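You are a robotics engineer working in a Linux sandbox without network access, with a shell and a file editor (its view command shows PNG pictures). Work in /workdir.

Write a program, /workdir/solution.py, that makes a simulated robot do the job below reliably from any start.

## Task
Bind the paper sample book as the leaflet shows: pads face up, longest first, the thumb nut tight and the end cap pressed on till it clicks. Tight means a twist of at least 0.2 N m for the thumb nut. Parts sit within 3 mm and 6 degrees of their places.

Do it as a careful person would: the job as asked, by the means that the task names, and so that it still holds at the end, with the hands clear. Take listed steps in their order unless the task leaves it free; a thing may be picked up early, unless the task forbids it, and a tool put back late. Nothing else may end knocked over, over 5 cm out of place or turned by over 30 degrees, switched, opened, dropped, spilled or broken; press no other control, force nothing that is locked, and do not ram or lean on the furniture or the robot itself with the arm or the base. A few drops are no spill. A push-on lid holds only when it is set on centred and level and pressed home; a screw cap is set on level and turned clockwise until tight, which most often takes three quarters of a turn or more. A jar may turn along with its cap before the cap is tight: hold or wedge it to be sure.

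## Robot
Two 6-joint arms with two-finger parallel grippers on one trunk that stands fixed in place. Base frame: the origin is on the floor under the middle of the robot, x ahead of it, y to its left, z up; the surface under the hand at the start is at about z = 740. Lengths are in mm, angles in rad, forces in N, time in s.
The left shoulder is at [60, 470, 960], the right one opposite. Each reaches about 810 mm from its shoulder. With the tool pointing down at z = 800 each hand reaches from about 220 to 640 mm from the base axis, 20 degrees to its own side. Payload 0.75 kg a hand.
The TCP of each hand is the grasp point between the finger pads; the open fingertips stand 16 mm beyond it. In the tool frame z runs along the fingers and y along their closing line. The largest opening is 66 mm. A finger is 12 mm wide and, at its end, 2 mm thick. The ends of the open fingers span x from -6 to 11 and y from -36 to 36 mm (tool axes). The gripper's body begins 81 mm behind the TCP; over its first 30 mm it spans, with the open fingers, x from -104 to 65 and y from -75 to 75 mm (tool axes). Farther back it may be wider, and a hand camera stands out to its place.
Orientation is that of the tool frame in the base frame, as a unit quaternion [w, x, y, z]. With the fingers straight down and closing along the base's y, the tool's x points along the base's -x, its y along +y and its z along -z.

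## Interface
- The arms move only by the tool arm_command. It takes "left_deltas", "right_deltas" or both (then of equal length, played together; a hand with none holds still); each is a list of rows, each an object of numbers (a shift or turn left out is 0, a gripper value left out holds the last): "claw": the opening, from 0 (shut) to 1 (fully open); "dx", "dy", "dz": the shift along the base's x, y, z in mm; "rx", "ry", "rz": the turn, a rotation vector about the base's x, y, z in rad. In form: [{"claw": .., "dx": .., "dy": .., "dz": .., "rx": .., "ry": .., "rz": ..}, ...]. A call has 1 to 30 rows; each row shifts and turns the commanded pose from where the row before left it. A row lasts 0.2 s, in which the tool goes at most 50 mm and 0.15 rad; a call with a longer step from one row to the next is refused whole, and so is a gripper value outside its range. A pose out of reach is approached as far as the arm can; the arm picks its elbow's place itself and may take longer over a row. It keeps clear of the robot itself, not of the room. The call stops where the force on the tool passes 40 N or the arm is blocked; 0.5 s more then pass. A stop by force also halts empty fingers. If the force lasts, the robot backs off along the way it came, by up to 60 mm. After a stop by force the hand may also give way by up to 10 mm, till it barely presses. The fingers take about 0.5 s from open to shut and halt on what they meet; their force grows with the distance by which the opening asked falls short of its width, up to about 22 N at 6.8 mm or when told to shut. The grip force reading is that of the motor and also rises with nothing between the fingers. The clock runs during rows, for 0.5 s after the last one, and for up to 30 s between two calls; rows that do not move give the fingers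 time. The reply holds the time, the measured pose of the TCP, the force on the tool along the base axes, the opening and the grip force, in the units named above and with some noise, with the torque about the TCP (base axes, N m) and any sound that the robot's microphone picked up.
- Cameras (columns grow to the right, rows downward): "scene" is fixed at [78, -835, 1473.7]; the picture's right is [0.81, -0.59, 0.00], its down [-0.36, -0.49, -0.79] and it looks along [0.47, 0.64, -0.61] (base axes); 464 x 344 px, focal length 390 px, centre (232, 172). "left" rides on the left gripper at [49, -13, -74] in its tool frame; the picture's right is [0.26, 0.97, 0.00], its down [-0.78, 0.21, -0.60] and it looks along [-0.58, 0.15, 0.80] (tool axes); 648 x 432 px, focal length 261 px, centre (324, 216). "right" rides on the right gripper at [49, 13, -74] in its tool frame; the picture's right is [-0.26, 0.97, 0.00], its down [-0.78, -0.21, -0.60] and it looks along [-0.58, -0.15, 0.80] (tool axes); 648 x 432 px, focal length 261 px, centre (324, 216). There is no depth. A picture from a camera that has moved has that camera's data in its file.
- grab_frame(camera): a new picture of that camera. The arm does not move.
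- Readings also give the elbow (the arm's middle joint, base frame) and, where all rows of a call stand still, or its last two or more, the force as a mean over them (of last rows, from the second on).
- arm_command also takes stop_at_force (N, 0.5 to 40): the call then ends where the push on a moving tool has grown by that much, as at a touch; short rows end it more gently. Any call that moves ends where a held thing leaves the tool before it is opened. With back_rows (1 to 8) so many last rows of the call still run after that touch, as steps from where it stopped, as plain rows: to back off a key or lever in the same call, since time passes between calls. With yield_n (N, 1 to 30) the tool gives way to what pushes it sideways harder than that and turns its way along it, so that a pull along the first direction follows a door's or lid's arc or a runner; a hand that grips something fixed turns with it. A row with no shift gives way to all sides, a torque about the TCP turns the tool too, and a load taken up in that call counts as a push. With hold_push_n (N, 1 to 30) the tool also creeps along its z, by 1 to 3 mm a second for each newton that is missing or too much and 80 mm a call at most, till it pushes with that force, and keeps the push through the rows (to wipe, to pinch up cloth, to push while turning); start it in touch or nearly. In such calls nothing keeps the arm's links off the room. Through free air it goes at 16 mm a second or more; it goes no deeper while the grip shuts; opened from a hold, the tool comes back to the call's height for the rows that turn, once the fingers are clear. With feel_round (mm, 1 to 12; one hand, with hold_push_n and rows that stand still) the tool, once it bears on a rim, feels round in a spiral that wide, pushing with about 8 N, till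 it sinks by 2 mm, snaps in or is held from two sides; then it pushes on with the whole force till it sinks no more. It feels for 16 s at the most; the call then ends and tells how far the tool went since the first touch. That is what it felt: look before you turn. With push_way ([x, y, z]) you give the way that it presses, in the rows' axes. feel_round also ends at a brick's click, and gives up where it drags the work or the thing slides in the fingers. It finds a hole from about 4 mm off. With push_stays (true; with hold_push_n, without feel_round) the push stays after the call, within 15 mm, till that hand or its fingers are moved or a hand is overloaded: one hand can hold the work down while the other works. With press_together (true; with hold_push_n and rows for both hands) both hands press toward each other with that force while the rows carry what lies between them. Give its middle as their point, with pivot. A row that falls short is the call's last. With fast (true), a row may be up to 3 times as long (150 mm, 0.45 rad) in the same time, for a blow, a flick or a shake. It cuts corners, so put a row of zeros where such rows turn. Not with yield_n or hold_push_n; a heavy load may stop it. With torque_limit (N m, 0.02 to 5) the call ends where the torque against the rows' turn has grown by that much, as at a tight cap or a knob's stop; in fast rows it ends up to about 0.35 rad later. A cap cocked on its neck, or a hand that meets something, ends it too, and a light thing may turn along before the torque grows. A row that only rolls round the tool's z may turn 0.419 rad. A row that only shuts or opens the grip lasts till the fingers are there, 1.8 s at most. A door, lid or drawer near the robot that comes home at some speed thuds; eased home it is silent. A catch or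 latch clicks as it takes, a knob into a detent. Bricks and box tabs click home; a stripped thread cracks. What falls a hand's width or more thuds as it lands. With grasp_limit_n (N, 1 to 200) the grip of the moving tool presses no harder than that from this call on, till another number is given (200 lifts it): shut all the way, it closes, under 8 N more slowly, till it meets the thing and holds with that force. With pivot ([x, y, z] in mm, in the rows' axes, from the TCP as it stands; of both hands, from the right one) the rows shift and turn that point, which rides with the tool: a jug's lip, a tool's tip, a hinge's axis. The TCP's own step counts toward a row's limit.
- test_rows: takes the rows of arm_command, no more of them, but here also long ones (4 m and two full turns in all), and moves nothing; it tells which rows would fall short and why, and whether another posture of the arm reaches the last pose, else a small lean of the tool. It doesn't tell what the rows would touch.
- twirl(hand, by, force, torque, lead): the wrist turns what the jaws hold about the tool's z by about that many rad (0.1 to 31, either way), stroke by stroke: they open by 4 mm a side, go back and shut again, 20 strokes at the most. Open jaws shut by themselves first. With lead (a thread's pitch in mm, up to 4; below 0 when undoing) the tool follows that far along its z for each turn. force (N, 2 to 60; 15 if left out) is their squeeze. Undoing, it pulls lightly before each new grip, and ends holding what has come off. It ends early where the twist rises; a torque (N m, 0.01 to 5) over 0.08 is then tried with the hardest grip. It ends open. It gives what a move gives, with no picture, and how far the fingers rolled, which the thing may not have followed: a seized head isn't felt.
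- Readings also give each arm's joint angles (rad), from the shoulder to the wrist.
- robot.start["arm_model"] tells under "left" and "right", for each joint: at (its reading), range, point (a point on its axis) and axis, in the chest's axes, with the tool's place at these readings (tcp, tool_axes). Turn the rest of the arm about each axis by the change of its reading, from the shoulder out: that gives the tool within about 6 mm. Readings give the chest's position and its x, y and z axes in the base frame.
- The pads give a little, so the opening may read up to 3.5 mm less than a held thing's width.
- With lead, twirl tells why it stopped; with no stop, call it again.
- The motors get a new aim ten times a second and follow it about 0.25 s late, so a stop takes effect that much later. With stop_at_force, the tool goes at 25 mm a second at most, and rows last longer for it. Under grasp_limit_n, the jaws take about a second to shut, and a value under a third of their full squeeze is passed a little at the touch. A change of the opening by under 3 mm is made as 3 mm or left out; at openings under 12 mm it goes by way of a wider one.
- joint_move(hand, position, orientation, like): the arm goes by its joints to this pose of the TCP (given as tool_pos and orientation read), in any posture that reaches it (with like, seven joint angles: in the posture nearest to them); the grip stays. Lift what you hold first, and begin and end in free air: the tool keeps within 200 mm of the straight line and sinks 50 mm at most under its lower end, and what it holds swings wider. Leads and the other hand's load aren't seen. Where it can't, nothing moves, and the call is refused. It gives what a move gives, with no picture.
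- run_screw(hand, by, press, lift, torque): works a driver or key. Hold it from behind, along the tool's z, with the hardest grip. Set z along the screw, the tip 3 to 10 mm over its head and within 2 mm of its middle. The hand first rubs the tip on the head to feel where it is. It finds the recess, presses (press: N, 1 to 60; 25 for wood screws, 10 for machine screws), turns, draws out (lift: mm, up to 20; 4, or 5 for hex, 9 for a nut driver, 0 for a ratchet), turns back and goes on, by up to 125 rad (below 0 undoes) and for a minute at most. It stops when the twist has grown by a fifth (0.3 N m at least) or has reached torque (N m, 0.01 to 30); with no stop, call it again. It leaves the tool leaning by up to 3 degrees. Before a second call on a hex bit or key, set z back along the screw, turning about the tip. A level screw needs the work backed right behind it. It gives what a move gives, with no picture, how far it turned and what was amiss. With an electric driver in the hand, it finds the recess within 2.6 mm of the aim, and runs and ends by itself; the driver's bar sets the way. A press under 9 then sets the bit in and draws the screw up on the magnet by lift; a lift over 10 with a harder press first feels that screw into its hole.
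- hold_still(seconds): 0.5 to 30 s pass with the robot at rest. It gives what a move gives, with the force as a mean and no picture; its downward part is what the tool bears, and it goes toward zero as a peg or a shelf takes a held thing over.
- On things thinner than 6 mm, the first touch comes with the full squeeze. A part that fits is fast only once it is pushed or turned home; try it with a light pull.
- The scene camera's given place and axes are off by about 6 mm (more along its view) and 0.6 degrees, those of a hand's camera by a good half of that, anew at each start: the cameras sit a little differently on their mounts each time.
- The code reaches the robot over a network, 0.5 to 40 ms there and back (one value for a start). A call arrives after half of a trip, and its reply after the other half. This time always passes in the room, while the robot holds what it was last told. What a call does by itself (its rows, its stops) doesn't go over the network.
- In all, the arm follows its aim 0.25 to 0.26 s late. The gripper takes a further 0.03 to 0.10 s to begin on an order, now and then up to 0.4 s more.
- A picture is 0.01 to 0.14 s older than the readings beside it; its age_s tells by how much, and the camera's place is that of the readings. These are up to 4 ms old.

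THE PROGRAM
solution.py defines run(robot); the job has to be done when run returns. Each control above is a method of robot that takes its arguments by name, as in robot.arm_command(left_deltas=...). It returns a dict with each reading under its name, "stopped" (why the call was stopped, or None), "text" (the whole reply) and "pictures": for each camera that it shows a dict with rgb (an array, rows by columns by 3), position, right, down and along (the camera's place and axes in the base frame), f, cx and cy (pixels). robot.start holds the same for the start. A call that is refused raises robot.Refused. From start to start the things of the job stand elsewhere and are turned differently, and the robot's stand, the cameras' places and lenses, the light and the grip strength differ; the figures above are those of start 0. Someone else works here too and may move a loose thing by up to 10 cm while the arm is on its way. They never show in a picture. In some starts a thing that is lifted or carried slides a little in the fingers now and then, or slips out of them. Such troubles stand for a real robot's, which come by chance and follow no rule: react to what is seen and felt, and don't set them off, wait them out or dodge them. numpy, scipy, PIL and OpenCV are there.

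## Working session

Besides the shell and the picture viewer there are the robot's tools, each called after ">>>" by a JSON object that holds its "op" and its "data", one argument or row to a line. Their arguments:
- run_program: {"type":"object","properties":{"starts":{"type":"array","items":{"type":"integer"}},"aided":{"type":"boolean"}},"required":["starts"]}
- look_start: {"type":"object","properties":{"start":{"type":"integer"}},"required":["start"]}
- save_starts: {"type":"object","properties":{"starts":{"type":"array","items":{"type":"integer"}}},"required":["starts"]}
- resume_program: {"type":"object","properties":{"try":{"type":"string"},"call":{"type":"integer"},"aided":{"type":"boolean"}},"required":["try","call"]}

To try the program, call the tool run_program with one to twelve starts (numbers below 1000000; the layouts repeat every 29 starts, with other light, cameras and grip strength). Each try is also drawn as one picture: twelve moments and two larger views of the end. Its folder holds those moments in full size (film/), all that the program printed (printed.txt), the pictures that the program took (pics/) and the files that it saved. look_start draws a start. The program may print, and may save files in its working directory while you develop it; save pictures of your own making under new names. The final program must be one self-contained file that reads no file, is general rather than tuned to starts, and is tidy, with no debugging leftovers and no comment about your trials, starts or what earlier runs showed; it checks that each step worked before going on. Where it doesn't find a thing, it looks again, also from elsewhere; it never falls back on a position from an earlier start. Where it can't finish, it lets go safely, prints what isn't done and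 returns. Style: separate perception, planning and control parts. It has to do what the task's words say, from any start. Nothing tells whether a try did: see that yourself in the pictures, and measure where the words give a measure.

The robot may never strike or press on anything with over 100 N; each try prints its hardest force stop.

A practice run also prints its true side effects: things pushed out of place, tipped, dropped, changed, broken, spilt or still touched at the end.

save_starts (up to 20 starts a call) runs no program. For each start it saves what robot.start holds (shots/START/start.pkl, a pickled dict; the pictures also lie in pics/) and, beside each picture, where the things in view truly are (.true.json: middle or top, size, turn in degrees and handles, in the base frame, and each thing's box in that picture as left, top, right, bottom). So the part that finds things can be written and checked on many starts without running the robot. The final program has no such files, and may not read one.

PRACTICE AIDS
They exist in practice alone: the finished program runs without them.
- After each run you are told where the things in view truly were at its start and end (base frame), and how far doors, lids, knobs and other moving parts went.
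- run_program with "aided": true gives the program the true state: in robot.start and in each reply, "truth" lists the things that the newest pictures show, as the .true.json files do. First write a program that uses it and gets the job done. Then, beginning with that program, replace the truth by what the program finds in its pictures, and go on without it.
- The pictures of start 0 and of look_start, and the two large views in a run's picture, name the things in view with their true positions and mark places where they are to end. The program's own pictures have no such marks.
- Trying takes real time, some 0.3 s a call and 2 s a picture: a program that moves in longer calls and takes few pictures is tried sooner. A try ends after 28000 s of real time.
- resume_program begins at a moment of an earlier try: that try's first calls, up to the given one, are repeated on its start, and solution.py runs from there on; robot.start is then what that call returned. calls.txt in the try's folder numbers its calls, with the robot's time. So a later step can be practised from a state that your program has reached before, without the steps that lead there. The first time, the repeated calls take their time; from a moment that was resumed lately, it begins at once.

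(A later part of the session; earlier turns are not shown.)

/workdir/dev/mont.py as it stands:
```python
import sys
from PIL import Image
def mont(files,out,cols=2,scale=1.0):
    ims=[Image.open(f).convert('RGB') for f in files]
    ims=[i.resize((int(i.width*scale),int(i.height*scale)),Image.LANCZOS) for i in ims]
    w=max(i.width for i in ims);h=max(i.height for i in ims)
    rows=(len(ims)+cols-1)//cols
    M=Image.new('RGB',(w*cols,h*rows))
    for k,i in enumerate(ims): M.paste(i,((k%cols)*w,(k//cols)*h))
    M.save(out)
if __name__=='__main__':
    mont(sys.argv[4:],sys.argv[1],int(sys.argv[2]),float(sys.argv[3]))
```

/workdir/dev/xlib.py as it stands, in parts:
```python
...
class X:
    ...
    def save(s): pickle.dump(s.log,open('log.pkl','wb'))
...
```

View /workdir/runs/005_start0/film.png

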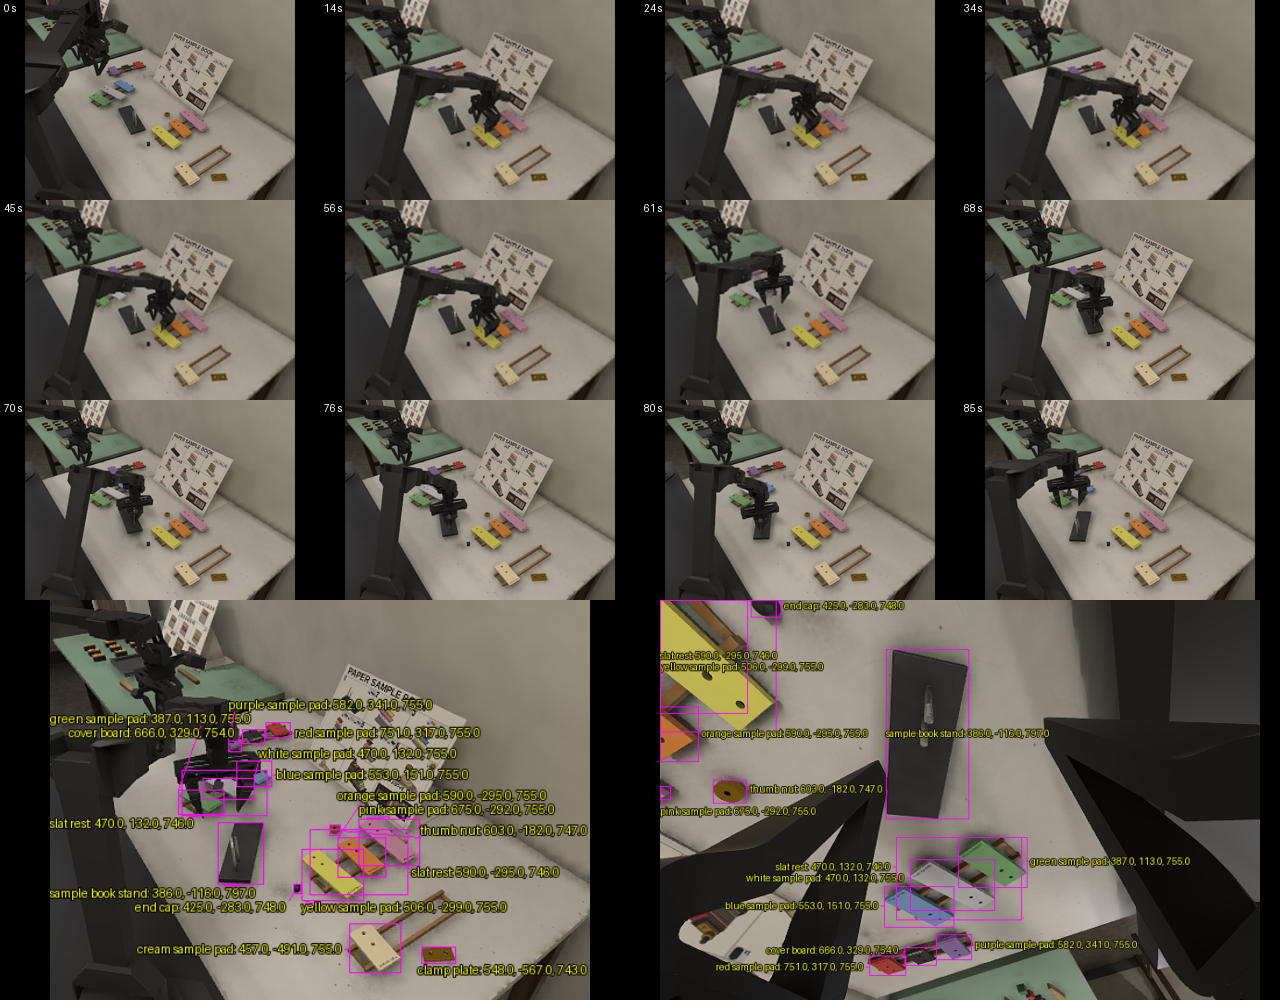

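```bash
cd /workdir; cat > dev/kin0.py <<'E'
import numpy as np
from scipy.spatial.transform import Rotation as Rot
J=[0,1,3,4,5,6]
class Kin:
    def __init__(s,start,h):
        m=start['arm_model'][h]; c=np.array([0,0,960.])
        s.q0=np.array(m['at'])[J]; s.P=np.array(m['point'])[J]+c; s.A=np.array(m['axis'])[J]; s.A/=np.linalg.norm(s.A,axis=1)[:,None]
        s.t=np.array(m['tcp'])+c; s.R=Rot.from_matrix(np.array(m['tool_axes']).T).as_matrix(); s.rng=np.array(m['range'])[J]
    def fk(s,q,jac=False):
        R=np.eye(3);t=np.zeros(3);ax=[];pt=[]
        for i in range(6):
            ax.append(R@s.A[i]);pt.append(R@s.P[i]+t)
            Ri=Rot.from_rotvec(s.A[i]*(q[i]-s.q0[i])).as_matrix()
            t=t+R@(s.P[i]-Ri@s.P[i]);R=R@Ri
        p=R@s.t+t;R=R@s.R
        if not jac: return p,R
        ax=np.array(ax);pt=np.array(pt)
        return p,R,np.vstack([np.cross(ax,p-pt).T,ax.T])
    def ik(s,p,R,q):
        q=np.array(q,float)
        for i in range(20):
            p1,R1,Jm=s.fk(q,True)
            e=np.r_[p-p1,Rot.from_matrix(R@R1.T).as_rotvec()]
            q+=np.linalg.solve(Jm,e)
        return q
def q2R(q): return Rot.from_quat([q[1],q[2],q[3],q[0]]).as_matrix()
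E
cat > dev/a1.py <<'E'
import pickle,numpy as np
from kin0 import *
np.set_printoptions(linewidth=200,suppress=True,precision=1)
L=pickle.load(open('/workdir/runs/005_start0/log.pkl','rb'))
h='right';K=Kin(L[0][2],h)
print(K.fk(np.zeros(6)))
pq=None
for i,(n,kw,r,cmd) in enumerate(L):
    if 'time_s' not in r: continue
    q=np.array(r[h+'_joint angles'])[J]; p,R=K.fk(q)
    qc=K.ik(*cmd[h],q); qm=K.ik(np.array(r[h+'_tool_pos']),q2R(r[h+'_orientation']),q)
    if pq is None: pq=q
    print(i,'fkerr',p-r[h+'_tool_pos'],'cmd-q',(qc-q)*1000,'dq',(q-pq)*1000,'q-qm',(q-qm)*1000); pq=q
E
cd dev; python3 a1.py
```

```text
(array([ 119.4, -470. , 1759.7]), array([[ 1., -0., -0.],
       [ 0.,  1., -0.],
       [ 0.,  0.,  1.]]))
0 fkerr [ 0.  -0.2 -0.2] cmd-q [ 0.3 -0.  -0.6  0.3 -0.4 -1.7] dq [0. 0. 0. 0. 0. 0.] q-qm [-0.3  0.   0.6 -0.3  0.4  1.7]
1 fkerr [ 0.2 -0.2 -0.2] cmd-q [  2.9  20.6 -14.1  -2.7  -4.   -2. ] dq [-452.  293.  346.    5. -651. -445.] q-qm [-0.5  1.2 -1.3 -0.5  1.1  1.6]
2 fkerr [-0.1 -0.1  0.1] cmd-q [  2.3  19.3 -28.1  -2.7  -0.8   0.4] dq [ -34.  218.  -86.    0. -120.  -37.] q-qm [ 0.5 -0.5  0.4 -1.6  0.3  0.7]
4 fkerr [-0.3  0.4  0.5] cmd-q [  2.3  17.3 -25.1  -2.7  -0.8   0.4] dq [ 0.  2. -3.  0.  0.  0.] q-qm [ 1.4 -0.5 -1.  -0.8  2.6 -0.9]
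5 fkerr [ 0.3  0.1 -0.1] cmd-q [  4.3  15.3 -23.1  -4.7   1.2   0.4] dq [-2.  2. -2.  2. -2.  0.] q-qm [-0.9  1.8 -2.7  2.1  1.8 -1.6]
7 fkerr [ 0.1  0.1 -0.1] cmd-q [  4.3   8.4 -26.2  -4.7   9.3   0.4] dq [0. 0. 0. 0. 2. 0.] q-qm [-0.4  1.1 -1.4  1.2  1.4 -0.7]
8 fkerr [ 0.6 -0.   0.4] cmd-q [  4.3   1.7 -25.6  -4.7   9.4   0.4] dq [ 0.  0. -4.  0. 10.  0.] q-qm [-0.6  0.3 -2.2  0.   0.8 -0.3]
9 fkerr [ 0.5 -0.2  0.4] cmd-q [  4.3  -5.  -24.2  -4.7   7.6   1.4] dq [ 0.  0. -5.  0. 12. -1.] q-qm [-1.4 -0.3 -1.1  1.8  0.3 -3. ]
11 fkerr [-0.4 -0.3 -0.1] cmd-q [  4.3 -11.5 -24.9  -4.7   6.9   1.4] dq [ 0.  0. -3.  0. 11.  0.] q-qm [-0.8 -0.8  1.9  1.4 -0.4 -2.3]
12 fkerr [-0.1  0.   0.2] cmd-q [  4.3 -18.  -26.8  -4.7   9.2   1.4] dq [ 0.  0. -2.  0.  8.  0.] q-qm [ 0.5 -0.  -0.6 -1.   1.6  0.3]
14 fkerr [-0.1 -0.1  0.2] cmd-q [  4.3 -20.3 -23.9  -4.7   6.6   1.4] dq [ 0. -4. -7.  0. 13.  0.] q-qm [-0.4 -0.5  0.1  0.3  0.8  0.7]
15 fkerr [0.1 0.6 0.5] cmd-q [  2.3 -18.5 -26.2  -4.7   9.1   1.4] dq [ 2. -8. -2.  0.  8.  0.] q-qm [ 1.  -0.8 -0.7  0.3 -0.2  0. ]
17 fkerr [-0.6  0.5  0.1] cmd-q [  2.3 -20.  -24.3  -4.7   5.7   1.4] dq [ 0.  0. -3.  0.  6.  0.] q-qm [ 1.   0.6 -1.4  1.1  4.1 -2.4]
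18 fkerr [0.2 0.8 0.3] cmd-q [  2.3 -19.5 -23.4  -4.7   7.3   1.4] dq [ 0. -2. -2.  0.  1.  0.] q-qm [ 1.9  1.4 -3.7 -1.   3.3 -0.5]
20 fkerr [-0.1  0.7  0. ] cmd-q [  2.3 -13.4 -19.   -4.7  -2.2   1.4] dq [ 0.  0.  0.  0. -1.  0.] q-qm [ 1.6  1.4 -2.6 -0.1  3.   0.8]
21 fkerr [ 0.2 -0.1  0.1] cmd-q [  4.3  -7.1 -14.8  -4.7  -1.6   1.4] dq [ -2.   0.   0.   0. -11.   0.] q-qm [-0.4  1.3 -2.6 -0.2  2.9 -1.1]
22 fkerr [ 0.2 -0.  -0.2] cmd-q [  4.3  -0.8 -12.8  -4.7   0.    1.4] dq [  0.   0.   2.   0. -12.   0.] q-qm [-0.6  0.8 -0.6  1.  -0.3 -1.9]
23 fkerr [0.7 0.1 0.6] cmd-q [  4.3   7.7 -12.   -4.7  -1.3   1.4] dq [ 0. -2.  3.  0. -9.  0.] q-qm [-0.9 -0.  -2.4  1.3  0.5 -2.3]
24 fkerr [-0.  -0.   0.4] cmd-q [  4.3  14.3 -14.4  -4.7  -1.5   1.4] dq [  0.   0.   6.   0. -10.   0.] q-qm [ 0.5 -1.1  0.6 -1.3 -0.2  2.4]
26 fkerr [ 0.3 -0.   0.4] cmd-q [  4.3  19.  -11.9  -4.7  -0.7   1.4] dq [  0.   2.   1.   0. -11.   0.] q-qm [-0.3 -0.3 -1.  -0.1  0.8 -0.9]
27 fkerr [-0.6 -0.4 -0.6] cmd-q [  4.3  18.9 -14.6  -4.7  -1.8   1.4] dq [ 0.  7.  6.  0. -9.  0.] q-qm [-0.2  0.9  0.5 -0.1  2.  -0.8]
28 fkerr [-0.1 -0.   0.1] cmd-q [  4.3  18.8 -14.5  -4.7   0.2   0.4] dq [  0.   7.   3.   0. -12.   1.] q-qm [ 0.1  0.3 -1.2 -0.2  2.3  0.6]
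29 fkerr [-0.1  0.1 -0.3] cmd-q [  4.3  18.6 -16.8  -4.7   2.7   0.4] dq [ 0.  2.  3.  0. -5.  0.] q-qm [ 0.3  1.3 -0.9 -0.2  1.1  0.8]
30 fkerr [-0.1  0.1 -0.3] cmd-q [  4.3  15.3 -16.1  -4.7   0.2   1.4] dq [ 0.  5.  0.  0.  0. -1.] q-qm [ 0.6  0.6  0.3 -0.6 -0.7  0.3]
32 fkerr [ 0.   0.1 -0.1] cmd-q [  4.3   8.3 -19.1  -4.7  10.2   1.4] dq [0. 0. 0. 0. 0. 0.] q-qm [ 0.5  0.5 -0.3 -0.6  0.   0.2]
34 fkerr [ 0.3  0.1 -0.2] cmd-q [  1.2  17.  -26.3  -4.7   7.8  -1.7] dq [  0.   2. -12.   0.  11.   0.] q-qm [ 0.2  1.9 -2.7 -0.5  1.9 -0.2]
35 fkerr [ 0.1 -0.1  0.4] cmd-q [  2.1  19.7 -30.8  -4.7  10.5  -0.8] dq [ -4.   8. -15.   0.   6.  -4.] q-qm [-0.  -0.4 -0.6 -0.5  1.2 -0.5]
36 fkerr [-0.   0.1  0.3] cmd-q [  2.   19.6 -30.5  -4.7  10.4  -0.9] dq [ -3.  11. -20.   0.   9.  -3.] q-qm [ 0.4 -0.4 -0.4 -0.5  0.9 -0.1]
38 fkerr [-0.  -0.2 -0.3] cmd-q [  3.   18.6 -29.6  -4.7  10.5   0.1] dq [ -4.  12. -21.   0.   9.  -4.] q-qm [-0.3  0.3  0.6 -0.4 -0.8 -0.8]
39 fkerr [0.4 0.2 0.6] cmd-q [  3.   19.7 -28.9  -4.7   9.7   0.2] dq [ -3.  10. -21.   0.  10.  -3.] q-qm [ 0.5 -1.5  0.3 -1.2 -1.6  0.3]
41 fkerr [-0.1  0.   0.3] cmd-q [  2.1  19.9 -29.5  -4.7   8.1   1.2] dq [ -2.  11. -20.   0.  11.  -4.] q-qm [ 0.6 -1.3  1.1 -1.2 -0.6 -1.7]
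42 fkerr [-0.2  0.1 -0.1] cmd-q [  2.3  17.3 -27.5  -4.7   8.6   0.4] dq [ -3.  14. -23.   0.   9.  -2.] q-qm [ 0.4  0.5 -0.3 -0.3  0.9 -1.3]
44 fkerr [-0.   0.2  0.3] cmd-q [  1.5  20.2 -30.8  -4.7  10.   -0.3] dq [ 0.  0. -2.  0.  1.  0.] q-qm [ 0.6 -0.2 -0.6 -0.3  0.9 -1.1]
45 fkerr [0.1 0.2 0.3] cmd-q [  0.8  18.1 -29.1  -4.7  10.5  -0. ] dq [ 0.  5. -7.  0.  2. -1.] q-qm [ 0.7 -1.   0.6 -1.1 -1.5  0.3]
47 fkerr [0.2 0.4 0.6] cmd-q [  3.7   6.6 -13.   -4.7   0.8   2.8] dq [0. 0. 5. 0. 0. 0.] q-qm [ 0.8 -0.6 -1.1 -0.6  0.5 -1.8]
48 fkerr [0.4 0.  0.2] cmd-q [  5.6  -4.7 -13.2  -4.7   1.3   5.7] dq [  1.   0.  21.   0. -10.   0.] q-qm [-0.   0.1 -0.9 -0.3 -0.2 -1.7]
49 fkerr [-0.1 -0.4 -0. ] cmd-q [  8.5 -15.9 -17.7  -6.7   5.1   7.6] dq [  0.   0.  25.   2. -13.   1.] q-qm [-1.4 -0.4  0.8  1.9 -0.2 -2.1]
50 fkerr [ 0.4 -0.3  0.3] cmd-q [  9.5 -18.  -19.5  -8.7   9.9  10.6] dq [  2.  -9.  22.   2. -14.   0.] q-qm [-1.2 -1.   0.5  0.9 -1.5 -0.3]
51 fkerr [-0.2  0.2  0. ] cmd-q [  7.5 -20.9 -17.6  -8.7   8.   11.6] dq [ 5. -8. 18.  0. -7.  2.] q-qm [ 0.3  0.2 -0.5  0.7  1.4  0.4]
53 fkerr [-0.1 -0.1  0.2] cmd-q [  8.6 -15.7 -21.   -8.7   7.1  12.7] dq [  2. -16.  23.   0.  -8.   2.] q-qm [-0.4 -0.6  0.2  0.6  0.4 -0.2]
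54 fkerr [-0.2  0.   0.6] cmd-q [  7.7 -17.4 -18.6  -8.7   7.5  12.8] dq [ 4. -9. 17.  0. -9.  3.] q-qm [ 0.  -2.1  1.5  0.4 -0.3 -0.7]
55 fkerr [-0.4  0.4  0.1] cmd-q [  7.9 -20.  -15.5  -8.7   6.   12. ] dq [ 3. -8. 16.  0. -7.  4.] q-qm [ 1.  -0.6  0.8  0.3 -0.1  1.4]
56 fkerr [-0.2  0.3  0.2] cmd-q [  6.7 -18.6 -18.8  -8.7   8.8  10.8] dq [ 2. -4.  8.  0. -5.  2.] q-qm [ 0.7 -1.   0.9  0.2 -0.8  1.3]
57 fkerr [-0.3  0.9  0.1] cmd-q [  5.5 -16.2 -18.1  -8.7   6.7  10.6] dq [ 2. -5.  4.  0.  0.  1.] q-qm [ 1.7 -0.  -0.3  1.   0.4  0.8]
59 fkerr [-0.1  0.7 -0. ] cmd-q [  2.3  -5.7 -35.1  -8.7  15.2   7.4] dq [ 0.  0. -2.  0.  0.  0.] q-qm [ 0.8  0.3 -0.6  1.9  0.1 -0.6]
61 fkerr [-0.4  0.4 -0.4] cmd-q [  7.3  -1.4 -32.7  -8.7  15.6  11.4] dq [  3.   0. -10.   0.   3.   4.] q-qm [ 1.   0.1  1.5  0.  -1.7  1.6]
62 fkerr [-0.6  0.2 -0.3] cmd-q [  6.3   2.9 -33.5  -8.7  15.1  11.4] dq [ 9.  0. -7.  0.  4.  8.] q-qm [ 1.1 -0.   1.2 -0.6  0.3  1. ]
63 fkerr [ 0.3  0.3 -0. ] cmd-q [  7.2   7.3 -30.6  -8.7  15.7  10.3] dq [  7.   0. -11.   0.   3.   9.] q-qm [ 0.3  0.9 -1.6 -0.2  0.5  1.9]
65 fkerr [ 0.   0.3 -0. ] cmd-q [  8.1  11.8 -33.8  -8.7  17.4  11.2] dq [ 7.  0. -5.  0.  2.  7.] q-qm [ 1.1  0.1 -0.  -1.5 -0.6  3.3]
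66 fkerr [-0.3 -0.1 -0.1] cmd-q [  7.9  16.5 -37.2  -8.6  17.2  12. ] dq [ 8.  0. -5.  0.  4.  7.] q-qm [-0.2  0.6 -0.8  0.3  2.4  0.1]
68 fkerr [0.3 0.5 0.5] cmd-q [  8.6  21.2 -34.8  -8.6  18.   12.7] dq [  7.   0. -11.   0.   3.   7.] q-qm [ 0.8 -0.1 -1.5  0.1  0.4 -0.8]
69 fkerr [0.3 0.4 0.2] cmd-q [  7.3  21.1 -36.6  -8.6  20.   11.4] dq [ 9.  5. -7.  0.  2.  9.] q-qm [ 0.3  0.3 -1.4  0.1 -0.  -1.4]
71 fkerr [-0.1  0.4 -0.1] cmd-q [  7.3  20.3 -35.8  -8.6  18.   11.3] dq [ 2.  2. -3.  0.  3.  2.] q-qm [ 0.8  1.  -1.4  0.2  1.2 -1. ]
72 fkerr [-0.2  0.2  0.1] cmd-q [  9.2  21.5 -36.1  -8.6  17.   12.3] dq [ 0.  0. -2.  0.  2.  1.] q-qm [ 0.5  0.2 -0.6  0.2  1.3 -0.2]
74 fkerr [-0.2  0.2  0.1] cmd-q [  1.5  16.6 -27.2  -8.6  13.    4.6] dq [0. 0. 0. 0. 0. 0.] q-qm [ 0.5  0.2 -0.6  0.2  1.3 -0.2]
75 fkerr [-0.2 -0.1 -0.3] cmd-q [  2.8  11.8 -22.5  -8.6  11.1   3.9] dq [-9.  0.  4.  0. -2. -7.] q-qm [ 0.2  0.4  0.2 -0.8  0.3 -0. ]
76 fkerr [-0.   0.1  0.2] cmd-q [  2.    7.2 -19.   -8.7   9.3   3.1] dq [-7.  0.  5.  0. -2. -7.] q-qm [ 0.5 -0.5  0.2 -0.6 -0.3  0.2]
77 fkerr [ 0.1  0.  -0.1] cmd-q [  3.2   2.6 -17.6  -8.7   6.5   5.2] dq [ -9.   0.   7.   0.  -1. -10.] q-qm [ 0.   0.9 -1.1 -0.2  1.1 -1.4]
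78 fkerr [-0.4 -0.2 -0.6] cmd-q [  3.3  -1.9 -16.5  -8.7   4.9   4.4] dq [-8.  0.  7.  0. -2. -7.] q-qm [-0.1  0.4  1.5  0.2 -0.6 -0.8]
80 fkerr [-0.1  0.1 -0.3] cmd-q [  2.3  -6.3 -11.6  -8.7   4.3   3.4] dq [-7.  0.  3.  0. -3. -7.] q-qm [ 0.2  1.2 -1.2  0.3  1.3 -0.5]
81 fkerr [-0.3  0.4  0.4] cmd-q [  3.3  -8.6 -16.9  -8.7   6.9   5.4] dq [ -9.  -2.  13.   0.  -6. -10.] q-qm [ 1.  -1.1  0.4  0.   0.6 -0.4]
82 fkerr [-0.   0.5  0.1] cmd-q [  2.3 -12.8 -17.3  -8.7   6.5   4.4] dq [-7.  0.  8.  0. -3. -7.] q-qm [ 0.8  0.4 -1.2  0.6  1.2 -1. ]
83 fkerr [-0.4  0.4  0. ] cmd-q [  3.3 -13.8 -17.5  -8.7   5.7   6.4] dq [-3.  0.  2.  0.  0. -4.] q-qm [ 0.8  0.6 -1.   0.7  2.9 -0. ]
84 fkerr [ 0.   0.4 -0.1] cmd-q [  3.2 -14.8 -18.6  -8.7   6.9   6.3] dq [-2.  0.  3.  0. -2. -2.] q-qm [ 0.2  0.1  0.3  1.3 -1.5 -0.9]
86 fkerr [ 0.   0.1 -0.3] cmd-q [  9.3 -10.7 -26.1  -8.7  10.2  14.4] dq [2. 0. 0. 0. 0. 0.] q-qm [-0.3  0.2  1.   1.3 -2.2 -1.4]
88 fkerr [-0.6  0.2  0.1] cmd-q [  4.3  -8.7 -30.1  -8.7  15.2   7.4] dq [ 5. -2.  4.  0. -5.  7.] q-qm [ 0.4 -0.  -0.1  1.4  2.5 -0.7]
90 fkerr [-0.4 -0.   0.1] cmd-q [ 12.7 -31.4  -5.2 -17.7 -17.2   6.9] dq [  129.  -150.   -66.     8.   246. -1258.] q-qm [ 0.1 -1.6  2.1  0.8 -0.8 -0.9]
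91 fkerr [-0.   0.7  0.7] cmd-q [  7.1   6.7 -11.4 -17.6 -16.   12.3] dq [ 166.   80. -116.    0.    3.  155.] q-qm [ 1.5 -0.6 -1.6 -0.6  0.3 -0.3]
92 fkerr [-0.1  0.5  0.5] cmd-q [  8.6   6.2 -10.5 -21.3 -19.6  12.5] dq [  7.   7. -14. -15. -12.  12.] q-qm [ 0.7 -1.3  0.5  0.6 -1.5 -1.2]
93 fkerr [-0.3 -0.3  0.2] cmd-q [  9.5   2.5  -6.3 -21.4 -20.2  11.7] dq [ 0.  2. -1. -2. -5.  0.] q-qm [-0.3 -0.3 -0.3  0.5  2.3 -2.9]
95 fkerr [-0.2  0.3  0.3] cmd-q [  9.1  17.9  -8.9 -17.7 -15.7  17.5] dq [  -9.  131.  115.   17. -237.  -17.] q-qm [ 0.4 -1.5  1.6  1.4 -1.9 -1.7]
96 fkerr [-0.1  0.1  0.2] cmd-q [ 13.5  15.6 -16.8 -22.5 -11.7  23.9] dq [  5.  19.   0. -12. -21.  10.] q-qm [-0.  -1.1  1.5  1.1 -1.8 -0.4]
97 fkerr [-0.3  0.   0.2] cmd-q [ 15.6  11.5 -19.2 -25.2  -8.   26.9] dq [ 2.  2. -5. -2.  0.  4.] q-qm [ 0.9 -0.2 -0.6 -1.1  2.4  2.6]
99 fkerr [-0.1 -0.1  0.2] cmd-q [ 12.2  14.5 -23.8 -12.7  -0.4  18.6] dq [ -4.   5. -11.   9.  14.  -9.] q-qm [-0.3 -0.1 -0.7  1.   2.2 -2.7]
101 fkerr [ 0.4 -0.5 -0.1] cmd-q [ 12.2  -5.7 -21.5 -19.7   1.6  21.5] dq [ 0.  2. -7.  7. 21. -3.] q-qm [-1.1  0.7 -0.9 -0.7  1.3 -2. ]
103 fkerr [0.5 0.  0.1] cmd-q [ 10.2 -23.3 -20.4 -21.6   1.   21.5] dq [ 2.  0. -7.  2. 24.  0.] q-qm [-0.6 -0.2  0.1 -0.  -1.8  1.1]
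105 fkerr [0.1 0.6 0. ] cmd-q [  8.2 -40.1 -20.4 -21.6   0.9  21.5] dq [ 2.  0. -7.  0. 24.  0.] q-qm [ 0.6  0.6 -1.3  0.7 -0.3 -0.4]
107 fkerr [-0.4  0.2 -0.2] cmd-q [  8.2 -51.4 -18.6 -21.6  -1.7  21.5] dq [  0.  -5. -10.   0.  27.   0.] q-qm [ 0.3  0.4 -0.1  1.3  0.8 -1.3]
109 fkerr [-0.   0.   0.3] cmd-q [ 15.2  14.5 -14.8 -16.7 -28.4  21.6] dq [ -7.   3.  22.  -5. -68.   0.] q-qm [-0.4 -0.3 -0.4  1.3  0.9 -1. ]
110 fkerr [-0.2  0.5 -0.4] cmd-q [ 26.1   0.6   0.4 -14.7   1.4  27.5] dq [ 16. -29.  67.  -2. -69.  21.] q-qm [ 0.3  1.  -0.1  2.4 -1.3 -0.8]
112 fkerr [-0.4  0.1  0. ] cmd-q [ 19.8   1.4  -0.2 -17.7  -0.9  27.2] dq [ 35. -41.  77.   3. -34.  29.] q-qm [ 0.7  0.3 -0.7  0.1  2.3  0. ]
114 fkerr [ 0.2 -0.2 -0.3] cmd-q [ 26.4  -0.3   0.1 -16.6   2.5  29.8] dq [ 24. -36.  71.  -1. -37.  28.] q-qm [-0.1  0.6 -0.  -1.3 -0.4  1.1]
116 fkerr [0.3 0.1 0.2] cmd-q [ 22.1  -2.7   5.8 -17.6  -0.7  30.5] dq [ 37. -33.  61.   1. -28.  32.] q-qm [-0.  -0.3 -0.2 -0.8 -0.8 -0.3]
118 fkerr [-0.1 -0.1 -0.2] cmd-q [ 28.   -2.1   3.2 -16.6   1.3  32.4] dq [ 29. -34.  65.  -1. -31.  33.] q-qm [-0.2  0.5 -0.1  0.7  0.5 -0.6]
120 fkerr [-0.1 -0.5 -0.2] cmd-q [ 14.   -2.1  -5.8 -24.6  -8.7  25.4] dq [14.  0.  9.  8. 10.  7.] q-qm [ 0.3 -0.3  1.4 -2.4 -0.3  1.9]
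121 fkerr [-0.3 -0.1 -0.3] cmd-q [ 10.  -24.2 -10.6 -19.5  -8.8  13.2] dq [   4. -226. -178.   -5.  431.   12.] q-qm [-0.1  0.3  0.5  1.1  0.6 -1.3]
```

```bash
cd /workdir; ls runs/005_start0/pics | grep png | tr '\n' ' '; python3 - <<'E'
from PIL import Image
a=Image.open('runs/005_start0/pics/003_right.png'); a.resize((1944,1296),Image.BICUBIC).save('v/a.png')
E
python3 dev/mont.py v/b.png 2 1.4 runs/005_start0/pics/{094,098,100,122}_right.png
```

```text
000_left.png 000_right.png 000_scene.png 003_right.png 007_right.png 011_right.png 014_right.png 018_right.png 021_right.png 028_right.png 034_right.png 036_right.png 041_right.png 044_right.png 047_right.png 051_right.png 057_right.png 064_right.png 066_right.png 071_right.png 074_right.png 077_right.png 081_right.png 087_right.png 094_right.png 096_right.png 099_right.png 105_right.png 109_right.png 111_right.png 113_scene.png 115_scene.png 117_scene.png 119_scene.png 122_scene.png 124_scene.png 126_scene.png 128_scene.png 130_scene.png 133_right.png Traceback (most recent call last):
  File "/workdir/dev/mont.py", line 12, in <module>
    mont(sys.argv[4:],sys.argv[1],int(sys.argv[2]),float(sys.argv[3]))
    ~~~~^^^^^^^^^^^^^^^^^^^^^^^^^^^^^^^^^^^^^^^^^^^^^^^^^^^^^^^^^^^^^^
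  File "/workdir/dev/mont.py", line 4, in mont
    ims=[Image.open(f).convert('RGB') for f in files]
         ~~~~~~~~~~^^^
    fp = builtins.open(filename, "rb")
FileNotFoundError: [Errno 2] No such file or directory: 'runs/005_start0/pics/098_right.png'
```

View /workdir/v/a.png

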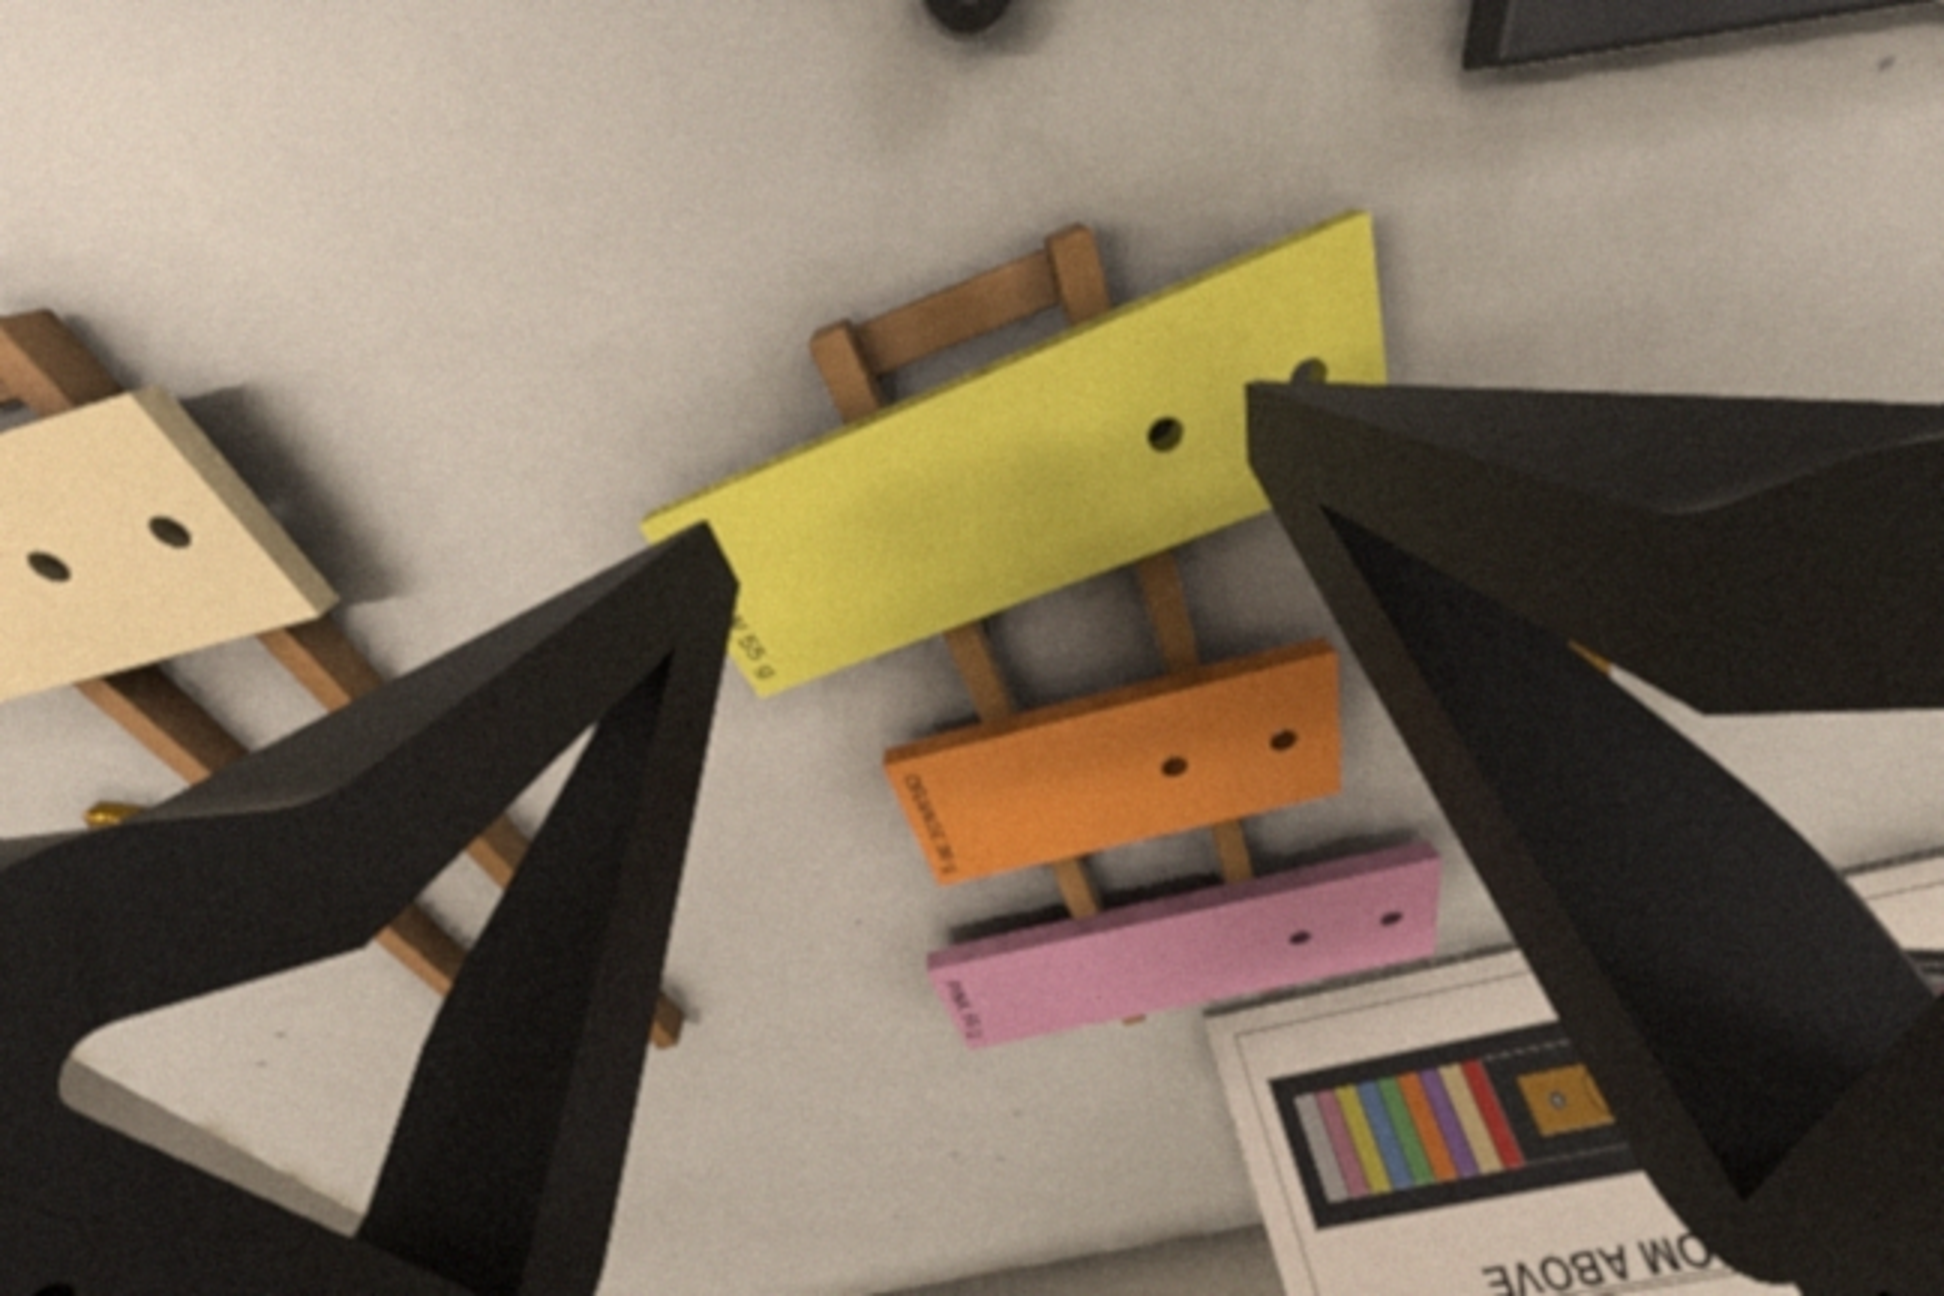

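```bash
cd /workdir; python3 dev/mont.py v/b.png 2 1.5 runs/005_start0/pics/{105,109,111,133}_right.png; python3 - <<'E'
from PIL import Image
a=Image.open('runs/004_start0/pics/024_right.png').rotate(180).crop((230,190,430,430)).resize((1000,1200),Image.BICUBIC)
b=Image.open('runs/004_start0/pics/022_right.png').rotate(180).crop((240,220,380,330)).resize((980,770),Image.BICUBIC)
M=Image.new('RGB',(1980,1200));M.paste(a,(0,0));M.paste(b,(1000,0));M.save('v/a.png')
E
```

```text
(no output)
```

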